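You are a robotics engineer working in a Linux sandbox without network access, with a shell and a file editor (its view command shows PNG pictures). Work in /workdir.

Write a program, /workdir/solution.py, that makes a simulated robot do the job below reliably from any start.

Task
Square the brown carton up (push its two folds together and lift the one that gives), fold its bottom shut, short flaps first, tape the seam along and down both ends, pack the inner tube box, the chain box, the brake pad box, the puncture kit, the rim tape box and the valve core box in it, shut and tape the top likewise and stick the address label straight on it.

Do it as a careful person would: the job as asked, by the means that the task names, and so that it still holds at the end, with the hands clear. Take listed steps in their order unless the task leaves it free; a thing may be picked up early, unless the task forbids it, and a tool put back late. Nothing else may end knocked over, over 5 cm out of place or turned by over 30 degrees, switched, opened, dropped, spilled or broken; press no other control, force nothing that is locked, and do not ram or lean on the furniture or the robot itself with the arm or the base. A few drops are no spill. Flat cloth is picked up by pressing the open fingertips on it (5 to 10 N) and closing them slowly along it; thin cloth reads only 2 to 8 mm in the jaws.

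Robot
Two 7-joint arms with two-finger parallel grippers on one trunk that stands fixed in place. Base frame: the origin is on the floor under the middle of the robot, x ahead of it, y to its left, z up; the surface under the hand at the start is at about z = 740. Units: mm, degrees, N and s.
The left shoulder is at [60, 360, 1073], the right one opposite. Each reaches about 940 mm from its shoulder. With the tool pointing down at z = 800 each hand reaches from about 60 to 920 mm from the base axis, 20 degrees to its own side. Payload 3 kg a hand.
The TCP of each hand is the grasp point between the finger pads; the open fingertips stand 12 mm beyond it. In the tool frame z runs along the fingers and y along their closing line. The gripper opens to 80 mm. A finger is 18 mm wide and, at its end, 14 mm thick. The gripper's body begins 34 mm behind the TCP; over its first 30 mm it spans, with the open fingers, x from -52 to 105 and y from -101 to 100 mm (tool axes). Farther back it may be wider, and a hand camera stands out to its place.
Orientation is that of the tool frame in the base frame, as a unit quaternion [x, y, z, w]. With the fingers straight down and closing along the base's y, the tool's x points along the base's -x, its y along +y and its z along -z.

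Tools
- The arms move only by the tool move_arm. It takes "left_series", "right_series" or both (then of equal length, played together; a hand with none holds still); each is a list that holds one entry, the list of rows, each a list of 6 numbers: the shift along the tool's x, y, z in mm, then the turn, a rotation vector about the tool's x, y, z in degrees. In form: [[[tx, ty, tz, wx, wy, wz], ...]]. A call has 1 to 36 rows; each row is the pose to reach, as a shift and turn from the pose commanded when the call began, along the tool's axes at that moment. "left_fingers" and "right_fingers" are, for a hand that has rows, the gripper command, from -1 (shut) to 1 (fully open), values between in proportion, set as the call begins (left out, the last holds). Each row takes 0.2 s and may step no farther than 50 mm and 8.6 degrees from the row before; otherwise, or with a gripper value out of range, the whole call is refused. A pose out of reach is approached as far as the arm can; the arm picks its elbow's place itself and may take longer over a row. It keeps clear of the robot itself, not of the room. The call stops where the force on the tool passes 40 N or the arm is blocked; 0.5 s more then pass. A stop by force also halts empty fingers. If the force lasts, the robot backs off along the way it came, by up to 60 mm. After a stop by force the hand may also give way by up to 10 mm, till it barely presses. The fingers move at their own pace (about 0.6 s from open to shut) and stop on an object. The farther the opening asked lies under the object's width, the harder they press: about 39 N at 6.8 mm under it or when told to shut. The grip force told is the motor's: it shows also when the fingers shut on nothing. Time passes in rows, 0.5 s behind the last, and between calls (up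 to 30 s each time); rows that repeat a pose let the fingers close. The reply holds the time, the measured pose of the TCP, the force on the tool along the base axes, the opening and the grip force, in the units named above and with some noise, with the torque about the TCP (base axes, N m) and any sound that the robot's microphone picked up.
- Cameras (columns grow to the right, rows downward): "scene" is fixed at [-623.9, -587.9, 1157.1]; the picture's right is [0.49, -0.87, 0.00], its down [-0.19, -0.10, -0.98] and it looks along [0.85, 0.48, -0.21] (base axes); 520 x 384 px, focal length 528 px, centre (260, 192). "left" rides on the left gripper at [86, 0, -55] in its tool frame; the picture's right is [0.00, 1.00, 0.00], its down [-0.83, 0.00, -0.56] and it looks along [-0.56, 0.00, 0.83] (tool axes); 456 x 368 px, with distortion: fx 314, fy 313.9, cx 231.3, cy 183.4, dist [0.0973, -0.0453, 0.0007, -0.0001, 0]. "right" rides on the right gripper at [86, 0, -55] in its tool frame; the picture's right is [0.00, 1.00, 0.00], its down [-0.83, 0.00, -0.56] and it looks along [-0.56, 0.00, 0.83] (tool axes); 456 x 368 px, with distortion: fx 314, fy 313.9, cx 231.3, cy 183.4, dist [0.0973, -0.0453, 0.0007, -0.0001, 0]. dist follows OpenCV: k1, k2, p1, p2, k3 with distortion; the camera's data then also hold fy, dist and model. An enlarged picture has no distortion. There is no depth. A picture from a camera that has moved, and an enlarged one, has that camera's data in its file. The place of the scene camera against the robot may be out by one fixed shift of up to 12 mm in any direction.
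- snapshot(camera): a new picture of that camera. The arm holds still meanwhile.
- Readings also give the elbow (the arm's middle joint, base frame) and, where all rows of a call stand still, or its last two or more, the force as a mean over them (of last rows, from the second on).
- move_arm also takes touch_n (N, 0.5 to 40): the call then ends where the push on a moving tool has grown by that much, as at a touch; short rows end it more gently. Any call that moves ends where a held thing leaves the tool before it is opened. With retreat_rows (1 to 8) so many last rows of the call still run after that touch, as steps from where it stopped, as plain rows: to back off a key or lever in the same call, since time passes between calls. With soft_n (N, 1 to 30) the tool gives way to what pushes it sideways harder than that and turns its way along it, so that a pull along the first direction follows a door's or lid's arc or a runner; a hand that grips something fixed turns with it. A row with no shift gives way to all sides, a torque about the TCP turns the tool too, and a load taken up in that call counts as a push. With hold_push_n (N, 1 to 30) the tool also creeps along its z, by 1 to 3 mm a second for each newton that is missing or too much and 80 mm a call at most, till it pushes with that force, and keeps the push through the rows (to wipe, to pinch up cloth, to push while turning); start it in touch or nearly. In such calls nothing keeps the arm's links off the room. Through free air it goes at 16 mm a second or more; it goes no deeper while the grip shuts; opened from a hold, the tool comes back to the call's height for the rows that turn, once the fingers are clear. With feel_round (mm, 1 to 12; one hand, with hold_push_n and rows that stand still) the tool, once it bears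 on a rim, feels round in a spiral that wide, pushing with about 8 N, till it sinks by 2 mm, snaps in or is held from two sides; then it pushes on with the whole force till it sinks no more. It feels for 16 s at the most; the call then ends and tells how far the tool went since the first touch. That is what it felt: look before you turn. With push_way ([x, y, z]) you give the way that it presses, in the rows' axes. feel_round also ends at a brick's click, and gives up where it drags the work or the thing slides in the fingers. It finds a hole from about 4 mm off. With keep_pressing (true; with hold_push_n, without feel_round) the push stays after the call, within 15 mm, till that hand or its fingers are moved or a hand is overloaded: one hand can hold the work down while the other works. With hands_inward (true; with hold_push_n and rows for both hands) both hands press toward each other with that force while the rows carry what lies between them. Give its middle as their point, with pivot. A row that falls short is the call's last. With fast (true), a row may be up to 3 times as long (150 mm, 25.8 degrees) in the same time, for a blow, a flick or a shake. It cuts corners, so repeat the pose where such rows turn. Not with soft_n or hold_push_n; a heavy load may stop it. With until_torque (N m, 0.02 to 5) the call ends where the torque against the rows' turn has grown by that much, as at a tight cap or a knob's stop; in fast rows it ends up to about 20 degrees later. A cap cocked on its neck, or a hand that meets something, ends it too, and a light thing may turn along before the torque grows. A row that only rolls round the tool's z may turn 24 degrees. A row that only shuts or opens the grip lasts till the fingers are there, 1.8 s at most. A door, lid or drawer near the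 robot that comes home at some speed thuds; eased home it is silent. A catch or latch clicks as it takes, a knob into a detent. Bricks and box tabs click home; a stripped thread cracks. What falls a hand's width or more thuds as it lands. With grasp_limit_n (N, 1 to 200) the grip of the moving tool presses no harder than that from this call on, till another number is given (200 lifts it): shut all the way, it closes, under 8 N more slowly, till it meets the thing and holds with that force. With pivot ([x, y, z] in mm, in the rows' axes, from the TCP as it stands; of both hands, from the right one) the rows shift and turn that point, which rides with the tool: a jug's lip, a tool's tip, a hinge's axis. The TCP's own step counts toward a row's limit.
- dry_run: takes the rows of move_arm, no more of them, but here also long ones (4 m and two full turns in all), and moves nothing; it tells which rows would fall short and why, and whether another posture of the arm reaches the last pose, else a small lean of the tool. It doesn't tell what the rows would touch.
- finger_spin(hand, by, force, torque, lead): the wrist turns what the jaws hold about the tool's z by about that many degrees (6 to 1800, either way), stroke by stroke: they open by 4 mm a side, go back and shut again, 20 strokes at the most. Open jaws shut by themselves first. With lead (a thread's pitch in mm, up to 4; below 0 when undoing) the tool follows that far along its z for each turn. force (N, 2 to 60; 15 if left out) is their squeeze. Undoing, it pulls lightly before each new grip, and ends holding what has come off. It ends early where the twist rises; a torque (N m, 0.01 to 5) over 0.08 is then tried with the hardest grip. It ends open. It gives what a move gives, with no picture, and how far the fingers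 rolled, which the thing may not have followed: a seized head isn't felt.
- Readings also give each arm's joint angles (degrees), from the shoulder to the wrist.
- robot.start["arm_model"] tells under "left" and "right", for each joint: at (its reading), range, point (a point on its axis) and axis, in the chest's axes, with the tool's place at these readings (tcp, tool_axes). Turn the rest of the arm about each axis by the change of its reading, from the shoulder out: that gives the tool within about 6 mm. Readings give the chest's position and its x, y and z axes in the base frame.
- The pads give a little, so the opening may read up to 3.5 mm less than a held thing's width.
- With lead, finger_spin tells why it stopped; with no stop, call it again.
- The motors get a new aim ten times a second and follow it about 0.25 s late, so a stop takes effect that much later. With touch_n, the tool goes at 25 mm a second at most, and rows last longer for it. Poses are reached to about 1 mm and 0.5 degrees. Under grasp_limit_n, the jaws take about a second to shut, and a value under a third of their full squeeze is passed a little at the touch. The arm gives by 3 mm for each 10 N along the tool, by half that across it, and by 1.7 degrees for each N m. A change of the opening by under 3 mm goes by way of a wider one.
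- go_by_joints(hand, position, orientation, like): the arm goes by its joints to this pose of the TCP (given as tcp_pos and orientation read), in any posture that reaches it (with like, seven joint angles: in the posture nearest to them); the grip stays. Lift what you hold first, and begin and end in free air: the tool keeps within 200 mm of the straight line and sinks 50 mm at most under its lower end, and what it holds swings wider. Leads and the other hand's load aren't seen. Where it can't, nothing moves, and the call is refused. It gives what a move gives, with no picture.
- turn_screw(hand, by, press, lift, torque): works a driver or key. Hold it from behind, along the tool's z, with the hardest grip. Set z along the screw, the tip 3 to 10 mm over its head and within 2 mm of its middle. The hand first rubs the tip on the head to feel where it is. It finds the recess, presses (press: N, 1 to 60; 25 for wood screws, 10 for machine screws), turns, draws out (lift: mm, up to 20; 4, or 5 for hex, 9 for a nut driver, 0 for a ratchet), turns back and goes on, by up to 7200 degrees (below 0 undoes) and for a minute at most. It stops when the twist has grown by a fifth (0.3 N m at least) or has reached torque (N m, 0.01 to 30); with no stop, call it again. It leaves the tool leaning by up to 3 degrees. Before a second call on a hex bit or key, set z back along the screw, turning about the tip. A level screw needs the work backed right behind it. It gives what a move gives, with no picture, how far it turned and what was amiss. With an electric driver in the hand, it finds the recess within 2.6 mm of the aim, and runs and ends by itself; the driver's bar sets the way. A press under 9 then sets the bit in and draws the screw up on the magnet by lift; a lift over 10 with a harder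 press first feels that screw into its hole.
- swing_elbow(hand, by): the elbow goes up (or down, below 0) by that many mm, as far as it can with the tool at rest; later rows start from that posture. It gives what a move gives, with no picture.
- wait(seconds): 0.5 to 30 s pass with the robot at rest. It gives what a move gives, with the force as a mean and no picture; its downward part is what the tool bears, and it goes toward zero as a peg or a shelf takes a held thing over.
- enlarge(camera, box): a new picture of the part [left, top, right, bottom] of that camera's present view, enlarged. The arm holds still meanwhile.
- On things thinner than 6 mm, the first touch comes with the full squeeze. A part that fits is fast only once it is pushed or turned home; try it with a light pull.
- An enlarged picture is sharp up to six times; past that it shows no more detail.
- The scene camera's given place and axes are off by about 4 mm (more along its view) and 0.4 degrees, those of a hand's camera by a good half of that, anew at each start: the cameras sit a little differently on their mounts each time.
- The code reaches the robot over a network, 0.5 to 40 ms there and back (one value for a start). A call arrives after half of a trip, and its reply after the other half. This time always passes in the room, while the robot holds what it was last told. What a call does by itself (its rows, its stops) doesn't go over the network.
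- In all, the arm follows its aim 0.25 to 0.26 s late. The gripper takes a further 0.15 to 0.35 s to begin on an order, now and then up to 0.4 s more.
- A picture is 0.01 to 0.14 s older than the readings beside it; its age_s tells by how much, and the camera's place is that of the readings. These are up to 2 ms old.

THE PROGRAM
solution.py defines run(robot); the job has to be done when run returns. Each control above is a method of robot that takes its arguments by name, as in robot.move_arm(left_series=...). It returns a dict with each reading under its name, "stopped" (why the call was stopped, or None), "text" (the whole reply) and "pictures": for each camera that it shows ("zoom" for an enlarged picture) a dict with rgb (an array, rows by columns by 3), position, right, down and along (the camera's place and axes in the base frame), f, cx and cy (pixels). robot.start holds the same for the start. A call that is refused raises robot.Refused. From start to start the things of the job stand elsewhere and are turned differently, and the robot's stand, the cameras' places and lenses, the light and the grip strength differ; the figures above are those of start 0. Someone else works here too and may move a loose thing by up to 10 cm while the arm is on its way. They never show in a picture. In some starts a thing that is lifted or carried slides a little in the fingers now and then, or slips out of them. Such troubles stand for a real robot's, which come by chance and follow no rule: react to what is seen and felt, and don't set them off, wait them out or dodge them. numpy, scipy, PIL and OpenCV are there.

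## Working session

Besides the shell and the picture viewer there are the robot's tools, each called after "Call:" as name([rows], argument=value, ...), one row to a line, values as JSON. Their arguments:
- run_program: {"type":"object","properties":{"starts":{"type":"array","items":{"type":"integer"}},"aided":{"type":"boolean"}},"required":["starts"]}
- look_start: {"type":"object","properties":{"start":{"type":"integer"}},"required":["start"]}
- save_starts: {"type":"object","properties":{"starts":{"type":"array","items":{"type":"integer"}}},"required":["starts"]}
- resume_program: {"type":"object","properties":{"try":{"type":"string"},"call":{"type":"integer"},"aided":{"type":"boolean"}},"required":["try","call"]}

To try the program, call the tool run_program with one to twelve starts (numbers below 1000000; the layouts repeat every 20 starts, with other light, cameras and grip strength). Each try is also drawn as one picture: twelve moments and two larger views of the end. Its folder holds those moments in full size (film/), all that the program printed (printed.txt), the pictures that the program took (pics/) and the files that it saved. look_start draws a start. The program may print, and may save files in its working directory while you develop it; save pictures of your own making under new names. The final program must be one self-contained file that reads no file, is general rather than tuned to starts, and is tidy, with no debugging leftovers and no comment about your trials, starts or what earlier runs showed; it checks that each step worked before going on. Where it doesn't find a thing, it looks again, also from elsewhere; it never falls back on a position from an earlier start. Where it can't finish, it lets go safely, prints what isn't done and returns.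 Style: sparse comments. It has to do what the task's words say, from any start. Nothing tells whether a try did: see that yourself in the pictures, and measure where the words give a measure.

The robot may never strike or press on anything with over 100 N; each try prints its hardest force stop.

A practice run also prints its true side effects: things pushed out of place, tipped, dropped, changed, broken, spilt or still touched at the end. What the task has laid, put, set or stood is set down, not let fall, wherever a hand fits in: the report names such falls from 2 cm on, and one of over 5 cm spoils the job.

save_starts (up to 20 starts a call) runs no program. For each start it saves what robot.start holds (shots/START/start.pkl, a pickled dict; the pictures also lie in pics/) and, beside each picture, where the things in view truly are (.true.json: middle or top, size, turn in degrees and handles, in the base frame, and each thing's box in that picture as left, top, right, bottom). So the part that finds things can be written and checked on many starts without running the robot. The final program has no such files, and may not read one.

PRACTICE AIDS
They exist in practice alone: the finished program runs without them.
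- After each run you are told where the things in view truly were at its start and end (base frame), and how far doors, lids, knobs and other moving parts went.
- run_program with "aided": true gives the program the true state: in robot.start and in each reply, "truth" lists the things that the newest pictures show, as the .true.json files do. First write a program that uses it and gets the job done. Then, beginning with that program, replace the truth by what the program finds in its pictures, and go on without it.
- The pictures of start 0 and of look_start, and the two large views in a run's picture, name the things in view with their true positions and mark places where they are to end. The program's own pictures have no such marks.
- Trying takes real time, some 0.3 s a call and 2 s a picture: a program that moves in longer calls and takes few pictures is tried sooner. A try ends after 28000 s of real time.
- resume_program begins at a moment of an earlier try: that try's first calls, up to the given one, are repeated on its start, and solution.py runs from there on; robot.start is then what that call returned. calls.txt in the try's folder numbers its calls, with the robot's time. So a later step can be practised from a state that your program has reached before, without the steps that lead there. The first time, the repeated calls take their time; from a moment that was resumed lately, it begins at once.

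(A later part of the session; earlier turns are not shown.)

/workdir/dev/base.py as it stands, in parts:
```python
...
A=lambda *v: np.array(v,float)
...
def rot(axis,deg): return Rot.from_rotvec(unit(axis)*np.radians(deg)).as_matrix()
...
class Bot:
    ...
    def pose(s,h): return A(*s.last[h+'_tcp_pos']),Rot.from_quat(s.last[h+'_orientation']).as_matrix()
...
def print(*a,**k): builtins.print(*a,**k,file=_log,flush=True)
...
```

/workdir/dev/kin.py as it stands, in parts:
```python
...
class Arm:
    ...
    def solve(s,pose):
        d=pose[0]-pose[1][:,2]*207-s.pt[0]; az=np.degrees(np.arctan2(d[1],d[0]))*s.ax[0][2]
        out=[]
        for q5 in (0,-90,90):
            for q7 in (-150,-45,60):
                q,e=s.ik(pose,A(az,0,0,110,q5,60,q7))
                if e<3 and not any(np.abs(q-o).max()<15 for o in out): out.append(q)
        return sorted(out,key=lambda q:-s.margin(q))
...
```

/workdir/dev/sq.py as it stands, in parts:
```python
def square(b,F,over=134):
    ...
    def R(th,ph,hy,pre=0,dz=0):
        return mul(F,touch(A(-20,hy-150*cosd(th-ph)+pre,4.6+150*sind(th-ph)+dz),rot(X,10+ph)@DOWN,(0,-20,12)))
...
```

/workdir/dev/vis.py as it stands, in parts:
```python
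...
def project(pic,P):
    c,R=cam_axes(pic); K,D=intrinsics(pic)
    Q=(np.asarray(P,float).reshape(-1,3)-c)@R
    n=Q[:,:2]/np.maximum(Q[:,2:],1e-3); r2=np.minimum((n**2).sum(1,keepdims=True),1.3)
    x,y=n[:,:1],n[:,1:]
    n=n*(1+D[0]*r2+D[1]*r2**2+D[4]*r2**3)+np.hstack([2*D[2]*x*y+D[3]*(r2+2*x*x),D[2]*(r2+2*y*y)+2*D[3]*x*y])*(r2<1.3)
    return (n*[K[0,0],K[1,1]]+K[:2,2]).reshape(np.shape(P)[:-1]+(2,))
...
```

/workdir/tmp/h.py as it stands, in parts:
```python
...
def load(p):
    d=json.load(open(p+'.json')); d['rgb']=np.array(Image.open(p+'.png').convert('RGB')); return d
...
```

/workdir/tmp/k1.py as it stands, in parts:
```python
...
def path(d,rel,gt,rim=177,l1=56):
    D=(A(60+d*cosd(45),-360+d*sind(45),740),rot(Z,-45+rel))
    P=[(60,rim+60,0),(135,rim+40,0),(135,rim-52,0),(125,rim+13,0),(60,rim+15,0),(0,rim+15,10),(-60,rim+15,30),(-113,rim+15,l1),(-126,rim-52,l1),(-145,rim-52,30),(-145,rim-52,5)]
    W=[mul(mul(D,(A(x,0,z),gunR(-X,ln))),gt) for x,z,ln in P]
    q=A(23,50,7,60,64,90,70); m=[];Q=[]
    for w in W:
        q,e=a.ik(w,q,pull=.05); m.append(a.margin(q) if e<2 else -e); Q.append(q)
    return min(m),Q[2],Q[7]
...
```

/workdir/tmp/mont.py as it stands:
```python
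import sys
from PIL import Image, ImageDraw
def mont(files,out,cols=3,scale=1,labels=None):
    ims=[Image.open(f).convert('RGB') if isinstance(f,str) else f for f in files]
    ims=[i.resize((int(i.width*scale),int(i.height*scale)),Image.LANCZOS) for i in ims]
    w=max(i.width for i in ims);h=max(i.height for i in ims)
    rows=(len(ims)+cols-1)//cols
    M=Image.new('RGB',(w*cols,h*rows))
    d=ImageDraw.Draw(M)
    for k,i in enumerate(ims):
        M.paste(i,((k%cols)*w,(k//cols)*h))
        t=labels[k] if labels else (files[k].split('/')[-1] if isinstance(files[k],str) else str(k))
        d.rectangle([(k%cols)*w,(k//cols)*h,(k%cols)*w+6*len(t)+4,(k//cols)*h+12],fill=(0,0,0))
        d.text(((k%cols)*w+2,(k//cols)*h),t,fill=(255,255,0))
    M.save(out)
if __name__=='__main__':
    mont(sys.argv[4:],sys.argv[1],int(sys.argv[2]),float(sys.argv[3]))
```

View /workdir/tmp/m.png

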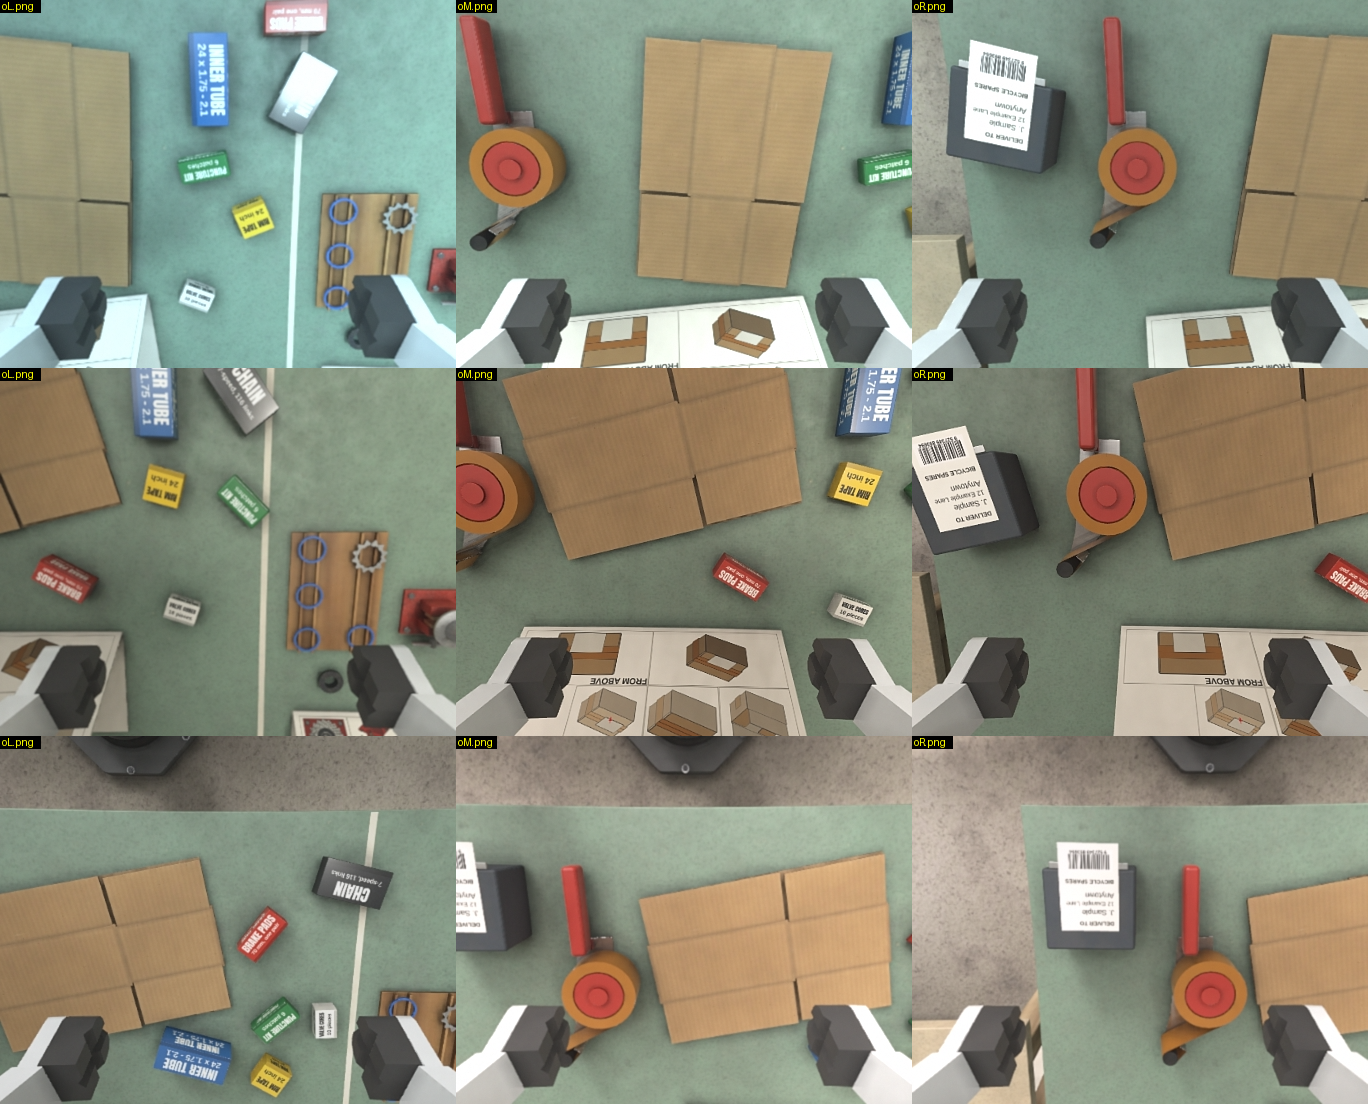

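```bash
cd /workdir; cat > tmp/plot.py <<'E'
import json,numpy as np,cv2
L=json.load(open('/workdir/tmp/lays.json'))
S=.27
def px(p): return (int((620-p[1])*S),int((1020-p[0])*S))
def rect(im,c,yaw,l,w,col,th=-1):
    a=np.radians(yaw); u=np.array([np.cos(a),np.sin(a)]); v=np.array([-u[1],u[0]])
    P=np.array([px(np.array(c[:2])+u*l/2*s+v*w/2*t) for s,t in((1,1),(1,-1),(-1,-1),(-1,1))])
    cv2.fillPoly(im,[P],col) if th<0 else cv2.polylines(im,[P],True,col,th)
G={'inner tube box':(115,50,(200,80,0)),'chain box':(95,55,(0,0,0)),'brake pad box':(78,36,(0,0,220)),'puncture kit':(75,40,(0,160,0)),'rim tape box':(50,50,(0,220,220)),'valve core box':(50,34,(200,200,200))}
def draw(i):
    T=L[str(i)]; im=np.full((int(900*S),int(1240*S),3),255,np.uint8)
    for x in range(200,1001,100): cv2.line(im,px((x,620)),px((x,-620)),(235,235,235))
    for y in range(-600,601,100): cv2.line(im,px((120,y)),px((1020,y)),(235,235,235) if y else (180,180,180))
    t=T['brown carton inside']; a=np.radians(t['yaw']+90); u=np.array([np.cos(a),np.sin(a)]); v=np.array([-u[1],u[0]])
    c=np.array(t['top'][:2])+45*u; rect(im,c-75*v,t['yaw']+90,253,370,(110,160,200))
    for n,(l,w,col) in G.items(): rect(im,T[n]['centre'],T[n]['yaw'],l,w,col)
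    g=T['red tape gun']; rect(im,g['centre'],g['yaw'],g['size'][0],g['size'][1],(0,0,255),1)
    g=T['address label']; rect(im,g['centre'],g['yaw']+90,114,76,(0,0,0),1); a=np.radians(g['yaw']+90); rect(im,np.array(g['centre'][:2])+26*np.array([np.cos(a),np.sin(a)]),g['yaw'],120,118,(90,90,90),1)
    if 'leaflet' in T: g=T['leaflet']; rect(im,g['centre'],g['yaw'],420,193,(150,0,150),1)
    if 'spacer rest' in T or 'sprocket spacer' in T:
        pass
    cv2.putText(im,str(i),(3,14),0,.5,(0,0,0)); return im
if __name__=='__main__':
    I=[draw(i) for i in range(20)]
    cv2.imwrite('/workdir/tmp/m.png',np.vstack([np.hstack(I[r*4:r*4+4]) for r in range(5)]))
    print(L['2']['red tape gun'])
E
python3 tmp/plot.py
```

```text
{'name': 'red tape gun', 'centre': [452.0, -254.0, 769.0], 'size': [307.0, 125.0, 58.0], 'yaw': 0.0, 'tilt': 0, 'foot_top_z': [740.0, 798.0], 'handles': [[358.0, -272.0, 769.0]]}
```

View /workdir/tmp/m.png

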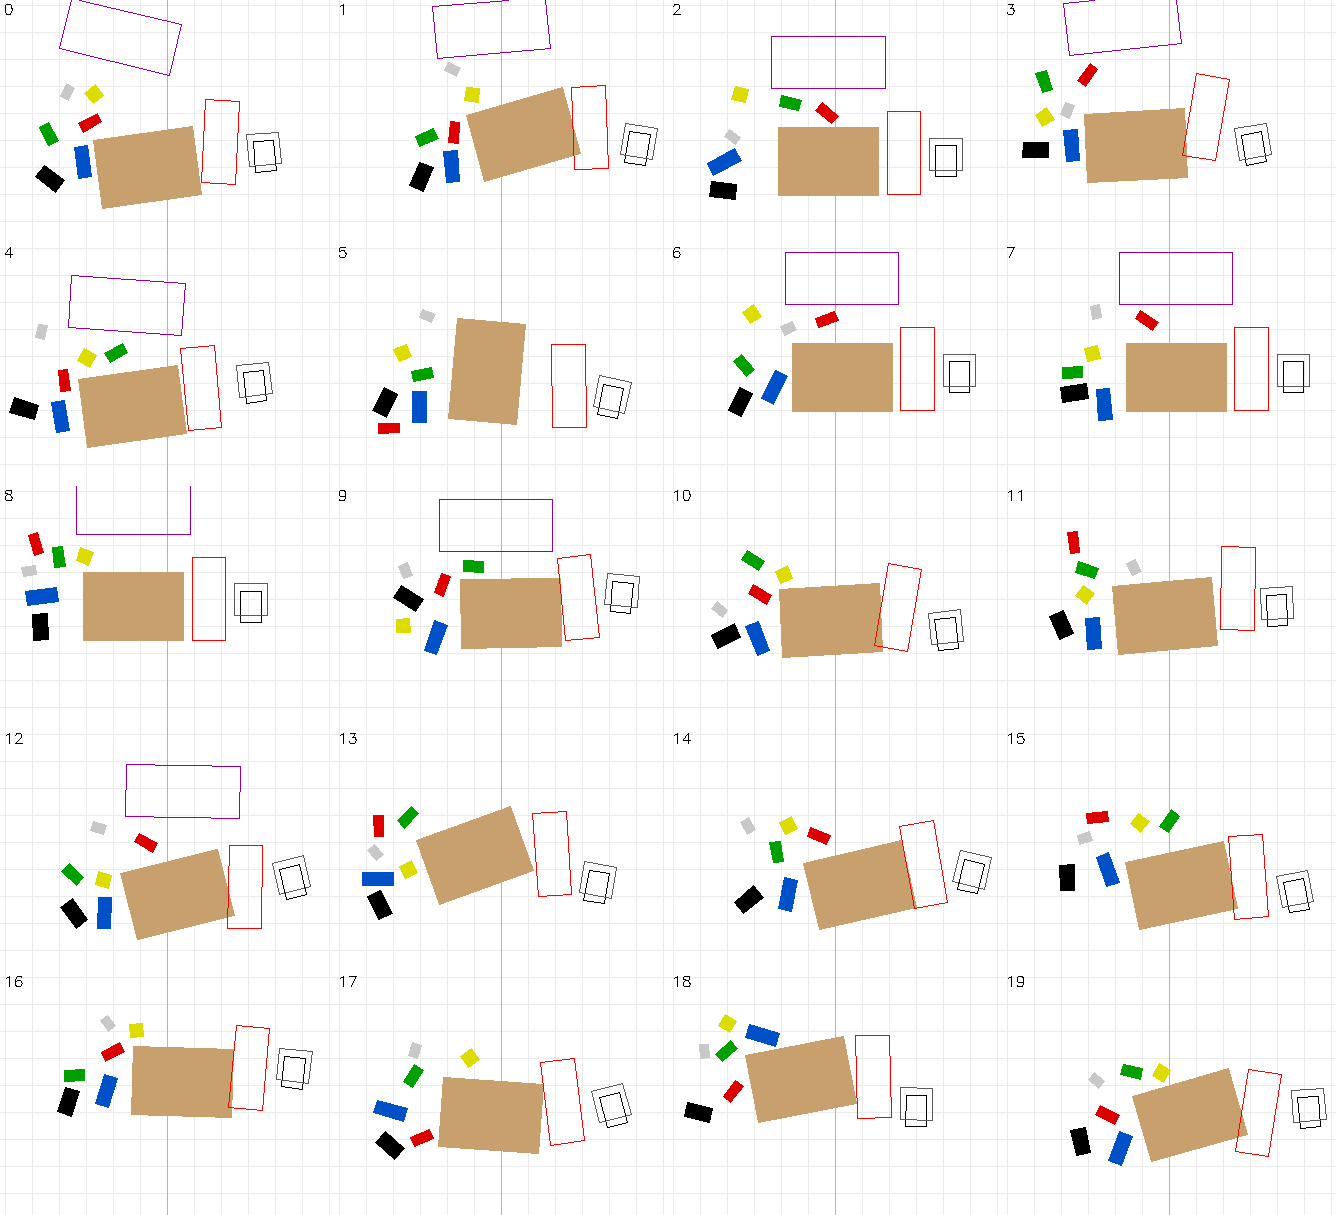

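```bash
cd /workdir; for d in runs/051_start*; do echo $d $(stat -c %y $d/oL.png | cut -c12-19) $(stat -c %y $d/film.png | cut -c12-19); done; cat runs/042_start2/log.txt | cut -c1-200 | head -20; tail -3 runs/042_start2/printed.txt; python3 tmp/mont.py tmp/m.png 3 1 shots/2/pics/*scene.png shots/12/pics/*scene.png shots/0/pics/*scene.png runs/051_start2/{g1,tools,gun}.png
```

```text
runs/051_start1 22:48:31 00:00:00
runs/051_start10 22:47:11 00:00:00
runs/051_start2 22:47:08 00:00:00
runs/051_start3 22:47:11 00:00:00
runs/051_start4 22:47:11 00:00:00
runs/051_start5 22:47:51 00:00:00
runs/051_start6 22:48:38 00:00:00
runs/051_start7 22:47:55 00:00:00
runs/051_start8 22:47:58 00:00:00
runs/051_start9 22:47:56 00:00:00
    C[475.0, -1.0, 792.0] y-94.0 t90 btf=-61.4 bw=92.5 fbf=90.3 ftf=-59.5 ltf=-66.1 lw=87.5 puncture kit[429.0, -48.0, 799.0] y172.0 t21 rbf=93.1 rtf=-65.5 rw=87.5
STOP stopped in row 11 (left hand): the force on the tool changed by as much as was asked; the 
puncture kit gap 39.4 above -0.1454369336504442 [ 0.6 -0.7 -0.3]
   {'name': 'brown carton inside', 'top': [398.0, 5.0, 748.0], 'size': [208.0, 138.0], 'yaw': -94.0}
   [[429.0, -48.0, 772.0]] [427.0, -50.0, 758.0] [-52.8 -30.3  18. ] 172.0 0
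    C[475.0, -1.0, 792.0] y-94.0 t90 bbf=90 btf=-61.4 bw=92.5 fbf=90.3 lbf=91.2 rbf=90 rim tape box[358.0, -49.0, 798.0] y-2.0 t22 rtf=-65.5 rw=87.5
STOP stopped in row 9 (left hand): the force on the tool changed by as much as was asked; the c
rim tape box gap 48.5 above 10.222955554803661 [2.  0.4 0.4]
   {'name': 'brown carton inside', 'top': [398.0, 5.0, 748.0], 'size': [208.0, 138.0], 'yaw': -94.0}
   [[359.0, -48.0, 780.0]] [359.0, -51.0, 759.0] [-57.9  37.5  19. ] -3.0 0
    C[475.0, -1.0, 792.0] y-94.0 t90 bbf=90 btf=-61.7 bw=92.5 fbf=90.3 lbf=91.2 ltf=-66 lw=87.5 valve core box[364.0, 54.0, 796.0] y176.0 t20
STOP stopped in row 8 (left hand): the force on the tool changed by as much as was asked; the c
valve core box gap 32.4 above 12.46332148822546 [-0.4  0.5  1.1]
   {'name': 'brown carton inside', 'top': [398.0, 5.0, 748.0], 'size': [208.0, 138.0], 'yaw': -94.0}
   [[366.0, 54.0, 779.0]] [368.0, 57.0, 759.0] [50.4 35.1 19. ] 177.0 0
    C[478.0, -10.0, 792.0] y-96.0 t90 bbf=90 brake pad box[437.0, 50.0, 810.0] y169.0 t28 bw=92.5 fbf=90.3 ftf=-71.1 lbf=90 ltf=-65.6 lw=87.5
STOP stopped in row 10 (left hand): the force on the tool changed by as much as was asked; the 
brake pad box gap 35.2 above 5.848447307737729 [1.  0.2 0.2]
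   {'name': 'brown carton inside', 'top': [402.0, -3.0, 748.0], 'size': [208.0, 138.0], 'yaw': -96.0}
   [[437.0, 48.0, 788.0]] [442.0, 50.0, 762.0] [ 48.  -39.1  22. ] 174.0 0
```

View /workdir/tmp/m.png

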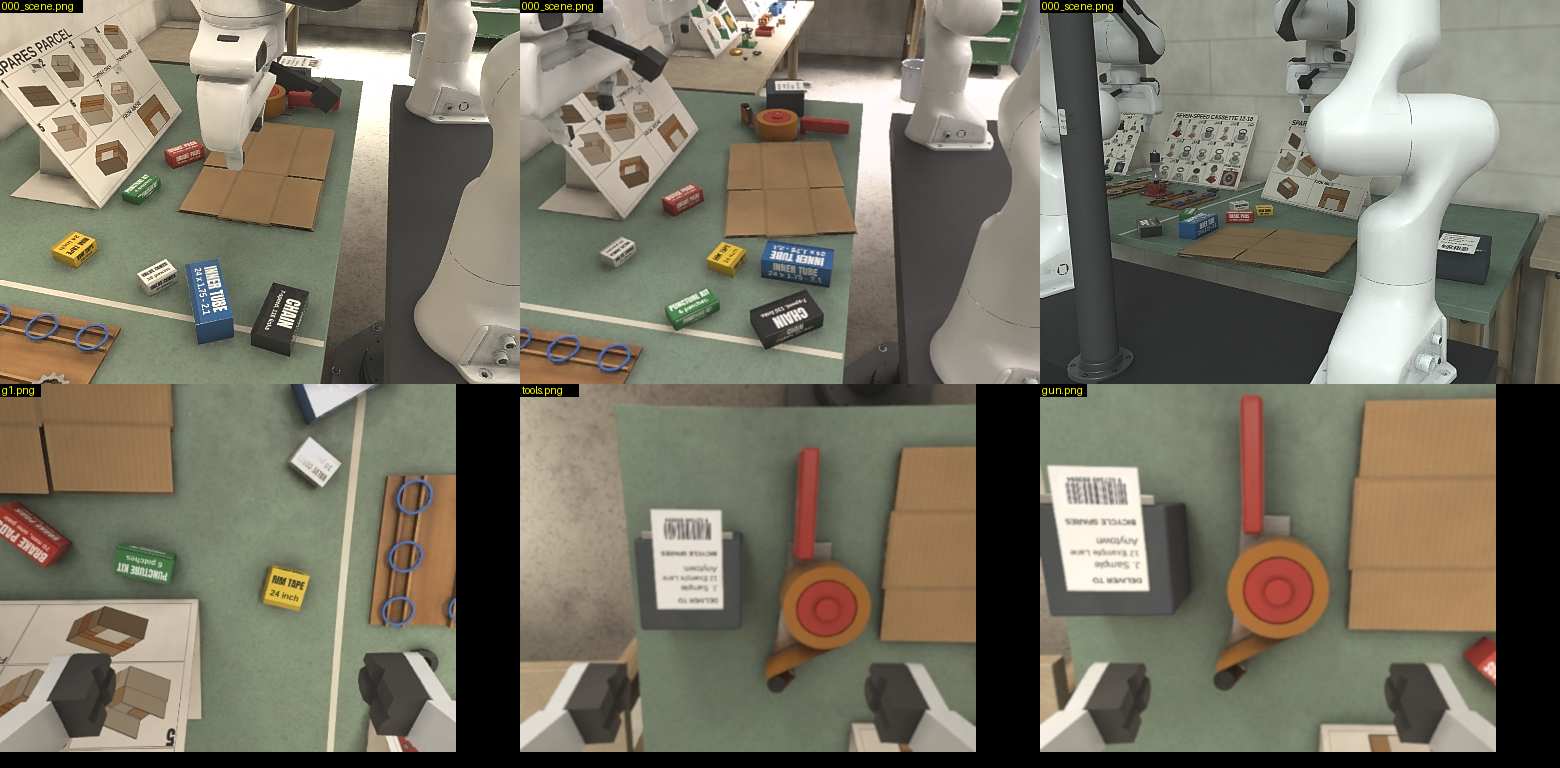

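```bash
cd /workdir; cat > tmp/col.py <<'E'
exec(open('/workdir/tmp/h.py').read())
import glob,os
L=json.load(open('tmp/lays.json'))
def chroma(rgb):
    g=np.log(cv2.GaussianBlur(rgb.astype(np.float32),(0,0),.8)+6)
    return np.dstack([g[...,0]-g[...,1],g[...,2]-g[...,1],g.mean(2)])
def mat(c):
    q=c[::3,::3].reshape(-1,3); q=q[(q[:,0]<-.06)&(q[:,0]>-.6)&(q[:,1]<.1)&(q[:,1]>-.4)]
    m=np.median(q,0)
    for k in range(3): m=np.median(q[np.linalg.norm(q[:,:2]-m[:2],axis=1)<.08],0)
    return m
S={}
for d in sorted(glob.glob('runs/05[012]_start*')):
    i=d.split('start')[1]; T=L[i]; row=[]
    for f in sorted(glob.glob(d+'/*.true')):
        p=load(f[:-5]); c=chroma(p['rgb']); m=mat(c); c=c-m; n=os.path.basename(f)[:-5]
        if n in('oL','oM'): row.append((n,np.round(m,2).tolist()))
        for t in json.load(open(f)):
            if t['name'].endswith(('box','kit')) or t['name'] in('brown carton back wall','label feeder','address label'):
                P=A(*t['centre']); s=t.get('size',[100,100,0]); R=rot(Z,t.get('yaw',0))
                if 'wall' in t['name']: s=[60,60,0]
                Q=np.array([P+R@A(a*s[0],b*s[1],s[2]/2) for a in np.linspace(-.43,.43,9) for b in np.linspace(-.43,.43,7)])
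                uv=project(p,Q).round().astype(int)
                if (uv>5).all() and (uv<[450,270]).all(): S.setdefault(t['name'],[]).append(np.median(c[uv[:,1],uv[:,0]],0))
        S.setdefault('mat',[]).append(np.std(c[np.linalg.norm(c[...,:2],axis=2)<.12],0))
    if '052' not in d or int(i)>10: print(i,row)
np.set_printoptions(precision=2)
for k,v in S.items():
    v=np.array(v); print(k,len(v),*[np.percentile(v[:,j],[0,10,50,90,100]) for j in range(3)])
E
python3 tmp/col.py
```

```text
0 [('oL', [-0.14000000059604645, -0.12999999523162842, 4.889999866485596]), ('oM', [-0.11999999731779099, -0.14000000059604645, 4.820000171661377])]
1 [('oL', [-0.10999999940395355, -0.12999999523162842, 4.980000019073486]), ('oM', [-0.15000000596046448, -0.10999999940395355, 4.849999904632568])]
10 [('oL', [-0.15000000596046448, -0.11999999731779099, 5.059999942779541]), ('oM', [-0.18000000715255737, -0.10000000149011612, 4.869999885559082])]
2 [('oL', [-0.07000000029802322, -0.18000000715255737, 4.800000190734863]), ('oM', [-0.07000000029802322, -0.1899999976158142, 4.960000038146973])]
3 [('oL', [-0.11999999731779099, -0.1599999964237213, 4.949999809265137]), ('oM', [-0.10999999940395355, -0.15000000596046448, 4.789999961853027])]
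4 [('oL', [-0.10000000149011612, -0.14000000059604645, 4.760000228881836]), ('oM', [-0.10999999940395355, -0.12999999523162842, 4.840000152587891])]
5 [('oL', [-0.28999999165534973, -0.05000000074505806, 5.099999904632568]), ('oM', [-0.17000000178813934, -0.10999999940395355, 4.989999771118164])]
6 [('oL', [-0.12999999523162842, -0.10999999940395355, 4.860000133514404]), ('oM', [-0.07999999821186066, -0.07999999821186066, 4.78000020980835])]
7 [('oL', [-0.10999999940395355, -0.14000000059604645, 4.849999904632568]), ('oM', [-0.10000000149011612, -0.12999999523162842, 4.989999771118164])]
8 [('oL', [-0.10000000149011612, -0.14000000059604645, 4.889999866485596]), ('oM', [-0.10000000149011612, -0.15000000596046448, 4.880000114440918])]
9 [('oL', [-0.14000000059604645, -0.12999999523162842, 5.099999904632568]), ('oM', [-0.11999999731779099, -0.10000000149011612, 4.96999979019165])]
11 [('oL', [-0.1599999964237213, -0.11999999731779099, 4.949999809265137]), ('oM', [-0.14000000059604645, -0.12999999523162842, 4.860000133514404])]
12 [('oL', [-0.10999999940395355, -0.15000000596046448, 4.849999904632568]), ('oM', [-0.07999999821186066, -0.15000000596046448, 4.789999961853027])]
13 [('oL', [-0.07999999821186066, -0.1899999976158142, 4.71999979019165]), ('oM', [-0.10999999940395355, -0.18000000715255737, 4.809999942779541])]
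14 [('oL', [-0.07999999821186066, -0.15000000596046448, 4.96999979019165]), ('oM', [-0.10999999940395355, -0.11999999731779099, 4.829999923706055])]
15 [('oL', [-0.09000000357627869, -0.12999999523162842, 5.03000020980835]), ('oM', [-0.11999999731779099, -0.10999999940395355, 4.940000057220459])]
16 [('oL', [-0.09000000357627869, -0.15000000596046448, 5.050000190734863]), ('oM', [-0.07999999821186066, -0.009999999776482582, 4.829999923706055])]
17 [('oL', [-0.18000000715255737, -0.07000000029802322, 4.860000133514404]), ('oM', [-0.15000000596046448, -0.09000000357627869, 4.880000114440918])]
18 [('oL', [-0.11999999731779099, -0.11999999731779099, 4.949999809265137]), ('oM', [-0.09000000357627869, -0.11999999731779099, 5.059999942779541])]
19 [('oL', [-0.07999999821186066, -0.15000000596046448, 4.809999942779541]), ('oM', [-0.07999999821186066, -0.12999999523162842, 5.019999980926514])]
brake pad box 41 [0.42 0.5  0.61 0.75 0.84] [0.01 0.02 0.03 0.06 0.08] [-0.28 -0.22 -0.11  0.09  0.18]
mat 183 [0.02 0.02 0.02 0.02 0.04] [0.01 0.01 0.02 0.02 0.06] [0.11 0.14 0.16 0.21 0.37]
chain box 39 [0.1  0.11 0.12 0.12 0.24] [0.05 0.09 0.11 0.11 0.12] [-0.83 -0.7  -0.32  0.35  0.46]
brown carton back wall 44 [0.3  0.3  0.31 0.31 0.37] [-0.34 -0.19 -0.18 -0.18 -0.17] [-0.09 -0.03  0.03  0.11  0.15]
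inner tube box 41 [-0.27 -0.22 -0.13 -0.04  0.09] [0.14 0.28 0.37 0.44 0.45] [-0.44 -0.2  -0.03  0.18  0.65]
puncture kit 43 [-0.33 -0.31 -0.2  -0.12  0.06] [-0.26 -0.24 -0.16 -0.1   0.06] [-0.37 -0.3  -0.2  -0.04  0.54]
rim tape box 44 [0.17 0.21 0.27 0.28 0.28] [-0.9  -0.82 -0.75 -0.57 -0.23] [-0.33 -0.16  0.04  0.16  0.36]
address label 40 [0.1  0.1  0.12 0.13 0.16] [0.07 0.08 0.1  0.13 0.18] [0.51 0.58 0.65 0.73 0.79]
label feeder 20 [0.07 0.08 0.09 0.11 0.11] [0.1  0.1  0.12 0.14 0.15] [-0.26 -0.19  0.03  0.25  0.27]
valve core box 35 [0.08 0.1  0.12 0.13 0.14] [0.07 0.07 0.08 0.11 0.15] [0.23 0.27 0.39 0.52 0.67]
```

```bash
mkdir -p /workdir/src; cd /workdir/src; cat > a_geom.py <<'E'
"""Squares, packs, tapes and labels a carton with two arms, guided by the hand cameras."""
import itertools

import cv2
import numpy as np
from scipy.spatial.transform import Rotation

TABLE = 740.0
HANDS = ('left', 'right')
X, Y, Z = np.eye(3)


class Failed(Exception):
    """A step did not work; the text says what went wrong."""


# ---------------------------------------------------------------- geometry
# A pose is a pair (position, rotation matrix); angles are in degrees.

def vec(*v):
    return np.array(v, float)


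def unit(v):
    return v / np.linalg.norm(v)


def sin(a):
    return np.sin(np.radians(a))


def cos(a):
    return np.cos(np.radians(a))


def wrap(a, period=360):
    return (a + period / 2) % period - period / 2


def heading(a):
    return vec(cos(a), sin(a), 0)


def bearing(v):
    return np.degrees(np.arctan2(v[1], v[0]))


def skew(a):
    return np.array([[0, -a[2], a[1]], [a[2], 0, -a[0]], [-a[1], a[0], 0]])


def rot(axis, a):
    k = skew(axis)
    return np.eye(3) + sin(a) * k + (1 - cos(a)) * k @ k


def angle(R):
    return np.degrees(np.arccos(np.clip((np.trace(R) - 1) / 2, -1, 1)))


def frame(z, x):
    z = unit(z)
    x = unit(x - z * (x @ z))
    return np.column_stack([x, skew(z) @ x, z])


def lean(out, a):
    """Tool pointing down with its camera toward `out` and its wrist leaning that way by `a`."""
    return frame(-Z * cos(a) - out * sin(a), out * cos(a) - Z * sin(a))


def spot(x, y, yaw, z=TABLE):
    return vec(x, y, z), rot(Z, yaw)


def mul(a, b):
    return a[0] + a[1] @ b[0], a[1] @ b[1]


def inv(a):
    return -a[1].T @ a[0], a[1].T


def apply(pose, points):
    return pose[0] + np.asarray(points, float) @ pose[1].T


def shift(pose, d):
    return pose[0] + d, pose[1]


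def up(pose, d):
    return shift(pose, d * Z)


def at_height(pose, z):
    return up(pose, z - pose[0][2])


def between(a, b, k):
    turn = Rotation.from_matrix(a[1].T @ b[1]).as_rotvec()
    return a[0] + (b[0] - a[0]) * k, a[1] @ Rotation.from_rotvec(k * turn).as_matrix()


def touch(p, R, at=(0, 0, 12)):
    """The pose that puts the tool's point `at` on p."""
    return p - R @ vec(*at), R


def rest(R, y0, y1, p, n):
    """The pose in which the fingertips between tool y0 and y1 lie on the plane (p, n), over p."""
    tips = np.array([(x, y, 12) for x in (-9, 9) for y in (y0, y1)]) @ R.T
    mid = tips.mean(0)
    return p - mid + n * (mid @ n - (tips @ n).min()), R


def block(xs, ys, zs):
    return np.array(list(itertools.product(xs, ys, zs)), float)


def disc(x, y, r, zs):
    return np.array([(x + r * cos(a), y + r * sin(a), z) for a in range(0, 360, 15) for z in zs])


DOWN = lean(-X, 0)

E
cat > c_vision.py <<'E'

# ---------------------------------------------------------------- vision

CAMERA_AT = vec(86, 0, -55)
CAMERA_ALONG = unit(vec(-0.5614, 0, 0.8275))
MAT_TINT = vec(-0.12, -0.11)
CARD_TINT = vec(0.31, -0.18)


def camera_pose(target, side, tilt, distance):
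    """The hand pose that looks at `target` from the direction `side`, `tilt` off the vertical."""
    along = -Z * cos(tilt) - side * sin(tilt)
    down = Z * -sin(tilt) + side * cos(tilt)
    world = np.column_stack([np.cross(-down, along), -down, along])
    R = world @ np.column_stack([Y, np.cross(CAMERA_ALONG, Y), CAMERA_ALONG]).T
    return target - along * distance - R @ CAMERA_AT, R


def ramp(v, low, high):
    return np.clip((v - low) / (high - low), 0, 1).astype(np.float32)


def fill(shape, outlines):
    mask = np.zeros(shape, np.uint8)
    for points in outlines:
        points = np.round(np.clip(points, -2e4, 2e4) * 16).astype(np.int32)
        cv2.fillConvexPoly(mask, cv2.convexHull(points), 1, shift=4)
    return mask


def sample(image, uv, border=0.0):
    uv = np.clip(uv, -9999, 9999).astype(np.float32)
    return cv2.remap(image, uv[..., 0], uv[..., 1], cv2.INTER_LINEAR,
                     borderMode=cv2.BORDER_CONSTANT, borderValue=border)


class View:
    """A picture without distortion, with its colours taken relative to the bench mat."""

    def __init__(self, picture, tool, gap, hidden=()):
        self.K = np.array([[picture['f'], 0, picture['cx']],
                           [0, picture.get('fy', picture['f']), picture['cy']], [0, 0, 1]])
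        self.eye = vec(*picture['position'])
        self.axes = np.column_stack([picture['right'], picture['down'], picture['along']])
        dist = vec(*picture.get('dist', [0] * 5))
        self.rgb = cv2.undistort(np.ascontiguousarray(picture['rgb']), self.K, dist)
        self.shape = self.rgb.shape[:2]
        fingers = [apply(tool, block((-14, 15), (s * (gap / 2 - 2), s * (gap / 2 + 24)), (-34, 14)))
                   for s in (1, -1)]
        inside = cv2.undistort(np.full(self.shape, 255, np.uint8), self.K, dist) > 250
        self.valid = (inside & (self.mask(fingers + list(hidden)) == 0)).astype(np.float32)

        log = np.log(cv2.GaussianBlur(self.rgb.astype(np.float32), (0, 0), 0.7) + 6)
        tint = log[..., [0, 2]] - log[..., 1:2]
        light = log.mean(2)
        grey = self.mask([apply(tool, block((-4, 8), (s * (gap / 2 + 4), s * (gap / 2 + 12)), (-25, 6)))
                          for s in (1, -1)])
        mat = np.median(tint[grey > 0], 0) + MAT_TINT
        for radius in (0.09, 0.07, 0.05, 0.05):
            is_mat = (np.linalg.norm(tint - mat, axis=2) < radius) & (self.valid > 0)
            if is_mat.sum() > 2000:
                mat = np.median(tint[is_mat], 0)
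        self.red, self.blue = np.moveaxis((tint - mat).astype(np.float32), 2, 0)
        weight = is_mat.astype(np.float32) + 1e-4
        self.light = light - cv2.blur(light * weight, (91, 91)) / cv2.blur(weight, (91, 91))

    def project(self, points):
        q = (points - self.eye) @ self.axes
        return q[..., :2] / np.maximum(q[..., 2:], 5) * self.K.diagonal()[:2] + self.K[:2, 2]

    def mask(self, parts):
        return fill(self.shape, [self.project(p) for p in parts
                                 if ((p - self.eye) @ self.axes[:, 2]).max() > 5])

    def onto(self, points, z):
        """Where the rays through these points meet the level z."""
        d = points - self.eye
        return self.eye + d * (z - self.eye[2]) / np.minimum(d[..., 2:], -1)

    def values(self, image, points):
        """The image's values at those of the points that are in sight."""
        uv = self.project(np.asarray(points, float))[None]
        return sample(image, uv)[sample(self.valid, uv) > 0.99]

    def hues(self):
        r, b = self.red, self.blue
        return {'blue': ramp(b - r, 0.1, 0.25) * ramp(b, 0.1, 0.2),
                'red': ramp(r + b, 0.3, 0.45) * ramp(r - b, 0.15, 0.3),
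                'green': ramp(-r, 0.05, 0.12) * ramp(-b, 0.03, 0.08),
                'yellow': ramp(-b - r, 0.1, 0.25) * ramp(r, 0.05, 0.12)}

    def card(self):
        along = (self.red * CARD_TINT[0] + self.blue * CARD_TINT[1]) / (CARD_TINT @ CARD_TINT)
        across = np.abs(self.red * CARD_TINT[1] - self.blue * CARD_TINT[0]) / np.linalg.norm(CARD_TINT)
        return ramp(along, 0.25, 0.8) * ramp(across / np.maximum(along, 1), 0.22, 0.14)

    def thing(self):
        return np.maximum(ramp(np.hypot(self.red, self.blue), 0.05, 0.13), ramp(self.light, 0.25, 0.4))

    def grey(self):
        return ramp(np.hypot(self.red + MAT_TINT[0], self.blue + MAT_TINT[1]), 0.13, 0.07)

    def white(self):
        return self.grey() * ramp(self.light, 0.15, 0.4)


def search(view, score, model, guess, yaws, radius, ring=14, count=1):
    """The best places (contrast, x, y, yaw) for the outline of model((x, y, yaw)) near a guess."""
    step = 2.5
    parts = model((*guess, yaws[0]))
    z = np.mean([p[:, 2].mean() for p in parts])
    half = int((np.linalg.norm(view.onto(np.vstack(parts), z)[:, :2] - guess, axis=1).max() + 2 * ring) / step)
    n = half + int(radius / step)
    a, b = np.meshgrid(*[np.arange(-n, n + 1) * step] * 2)
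    uv = view.project(np.dstack([a + guess[0], b + guess[1], np.full_like(a, z)]))
    plan = sample((score - 0.5) * view.valid, uv)
    kernel = cv2.getStructuringElement(cv2.MORPH_ELLIPSE, (2 * int(ring / step) + 1,) * 2)
    maps = []
    for yaw in yaws:
        outlines = [(view.onto(p, z)[:, :2] - guess) / step + half for p in model((*guess, yaw))]
        inner = fill((2 * half + 1,) * 2, outlines).astype(np.float32)
        outer = cv2.dilate(inner, kernel) - inner
        maps.append(cv2.matchTemplate(plan, inner / inner.sum() - outer / outer.sum(), cv2.TM_CCORR))
    best, which = np.max(maps, 0), np.argmax(maps, 0)
    found = []
    for _ in range(count):
        i, j = np.unravel_index(best.argmax(), best.shape)
        found.append((best[i, j], guess[0] + (j - n + half) * step, guess[1] + (i - n + half) * step,
                      yaws[which[i, j]]))
        best[max(i - 16, 0):i + 17, max(j - 16, 0):j + 17] = -1
    return found


def outline_points(view, parts):
    """Points on the outline of convex parts, as (corner, next corner, share, pixel, outward normal)."""
    uv = view.project(np.vstack(parts))
    first, second, share, start = [], [], [], 0
    for part in parts:
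        hull = start + cv2.convexHull(uv[start:start + len(part)].astype(np.float32), returnPoints=False).ravel()
        for a, b in zip(hull, np.roll(hull, -1)):
            n = int(min(np.linalg.norm(uv[b] - uv[a]) / 4 + 0.3, 150))
            first += [a] * n
            second += [b] * n
            share += [(k + 0.5) / n for k in range(n)]
        start += len(part)
    first, second, share = np.array(first, int), np.array(second, int), np.array(share)[:, None]
    edge = uv[second] - uv[first]
    normal = edge[:, ::-1] * (1, -1) / np.linalg.norm(edge, axis=1, keepdims=True)
    pixel = uv[first] + share * edge
    covered = view.mask(parts).astype(np.float32)
    keep = np.ones(len(pixel), bool)
    for d in (-3, 2, 5) if len(pixel) else ():
        probe = (pixel + d * normal)[None]
        keep &= (sample(view.valid, probe)[0] > 0.99) & ((d < 0) | (sample(covered, probe)[0] < 0.5))
    return first[keep], second[keep], share[keep], pixel[keep], normal[keep]


def fit(scored, model, guess, spread, reaches=(14, 10, 7, 5, 4, 3, 3)):
    """Moves the outline of model(p) onto the edges in (view, score) pairs.

    Returns p and the share of the visible outline that lies on an edge."""
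    p = np.array(guess, float)
    prior = 1 / np.square(spread)
    for reach in reaches:
        parts = model(p)
        corners = np.vstack(parts)
        nudged = np.array([np.vstack(model(p + e)) for e in np.eye(len(p))])
        offsets = np.arange(-reach - 2.75, reach + 3, 0.5)
        J, gaps, strength = [], [], []
        for view, score in scored:
            first, second, share, pixel, normal = outline_points(view, parts)
            if not len(pixel):
                continue
            line = pixel[:, None] + offsets[:, None] * normal[:, None]
            total = np.pad(np.cumsum(sample(score, line), 1), ((0, 0), (1, 0)))
            drop = (2 * total[:, 6:-6] - total[:, :-12] - total[:, 12:]) / 6
            drop *= sample(view.valid, line)[:, 5:-6] > 0.99
            where = offsets[6:len(offsets) - 5] - 0.25
            k = np.argmax(drop * (1 - 0.35 * (where / reach) ** 2), 1)
            gaps.append(where[k])
            strength.append(drop[np.arange(len(k)), k])
            moved = view.project(nudged) - view.project(corners)
            J.append(((moved[:, first] * (1 - share) + moved[:, second] * share) * normal).sum(2).T)
        if not J:
            return p, 0.0
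        J, gaps, strength = np.vstack(J), np.concatenate(gaps), np.concatenate(strength)
        move = np.zeros(len(p))
        for scale in (reach, reach / 2, reach / 3):
            w = 0.2 * ramp(strength, 0.2, 0.5) / (1 + ((gaps - J @ move) / scale) ** 2) ** 2
            move = np.linalg.solve(J.T @ (J * w[:, None]) + np.diag(prior), J.T @ (w * gaps) + prior * (guess - p))
        p += move
    return p, np.sum((np.abs(gaps - J @ move) < 2) & (strength > 0.3)) / max(len(gaps), 25)

E
cat > /workdir/tmp/o.py <<'E'
import sys,json,glob,os,pickle,time
sys.path.insert(0,'/workdir/tmp')
from PIL import Image
for f in sorted(glob.glob('/workdir/src/[a-y]_*.py')): exec(compile(open(f).read(),f,'exec'))
np.set_printoptions(precision=1,suppress=True,linewidth=170)
LAY=json.load(open('/workdir/tmp/lays.json'))
def loadv(p,gap=80):
    d=json.load(open(p+'.json')); d['rgb']=np.array(Image.open(p+'.png').convert('RGB'))
    R=np.column_stack([d['right'],d['down'],d['along']])@np.column_stack([Y,np.cross(CAMERA_ALONG,Y),CAMERA_ALONG]).T
    return View(d,(vec(*d['position'])-R@CAMERA_AT,R),gap)
def draw(v,parts,img=None,col=(255,0,255)):
    img=v.rgb.copy() if img is None else img
    for p in outline_points(v,parts)[3]: cv2.circle(img,(int(round(p[0])),int(round(p[1]))),1,col,-1)
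    return img
def grey3(m): return np.dstack([(np.clip(m,0,1)*255).astype(np.uint8)]*3)
def sheet(ims,cols,scale=1,out='/workdir/tmp/m.png'):
    ims=[cv2.resize(i,None,fx=scale,fy=scale,interpolation=cv2.INTER_AREA if scale<1 else cv2.INTER_LINEAR) for i in ims]
    ims+=[ims[0]*0]*(-len(ims)%cols)
    Image.fromarray(np.vstack([np.hstack(ims[i:i+cols]) for i in range(0,len(ims),cols)])).save(out)
SURV={i:(f'/workdir/runs/051_start{i}/' if i else '/workdir/runs/050_start0/') for i in (0,1,2,3,4,6,7,8,9,10)}
OVER={**{i:f'/workdir/runs/052_start{i}/' for i in (5,*range(11,20))},**SURV}
def flat_true(i):
    t=LAY[str(i)]['brown carton inside']; return vec(*(vec(*t['top'])+45*heading(t['yaw']+90))[:2],t['yaw']+90)
E
cd /workdir; cat > tmp/t1.py <<'E'
exec(open('/workdir/tmp/o.py').read())
I=[]
for p in (OVER[5]+'oL',OVER[2]+'g1',OVER[16]+'oM'):
    v=loadv(p); h=v.hues()
    I+=[(v.rgb*(.5+.5*v.valid[...,None])).astype(np.uint8),grey3(v.card()),grey3(v.thing()),(np.dstack([h['red']+h['yellow'],h['green']+h['yellow'],h['blue']]).clip(0,1)*255+v.white()[...,None]*128).clip(0,255).astype(np.uint8)]
sheet(I,4,.8)
E
python3 tmp/t1.py
```

```text
(no output)
```

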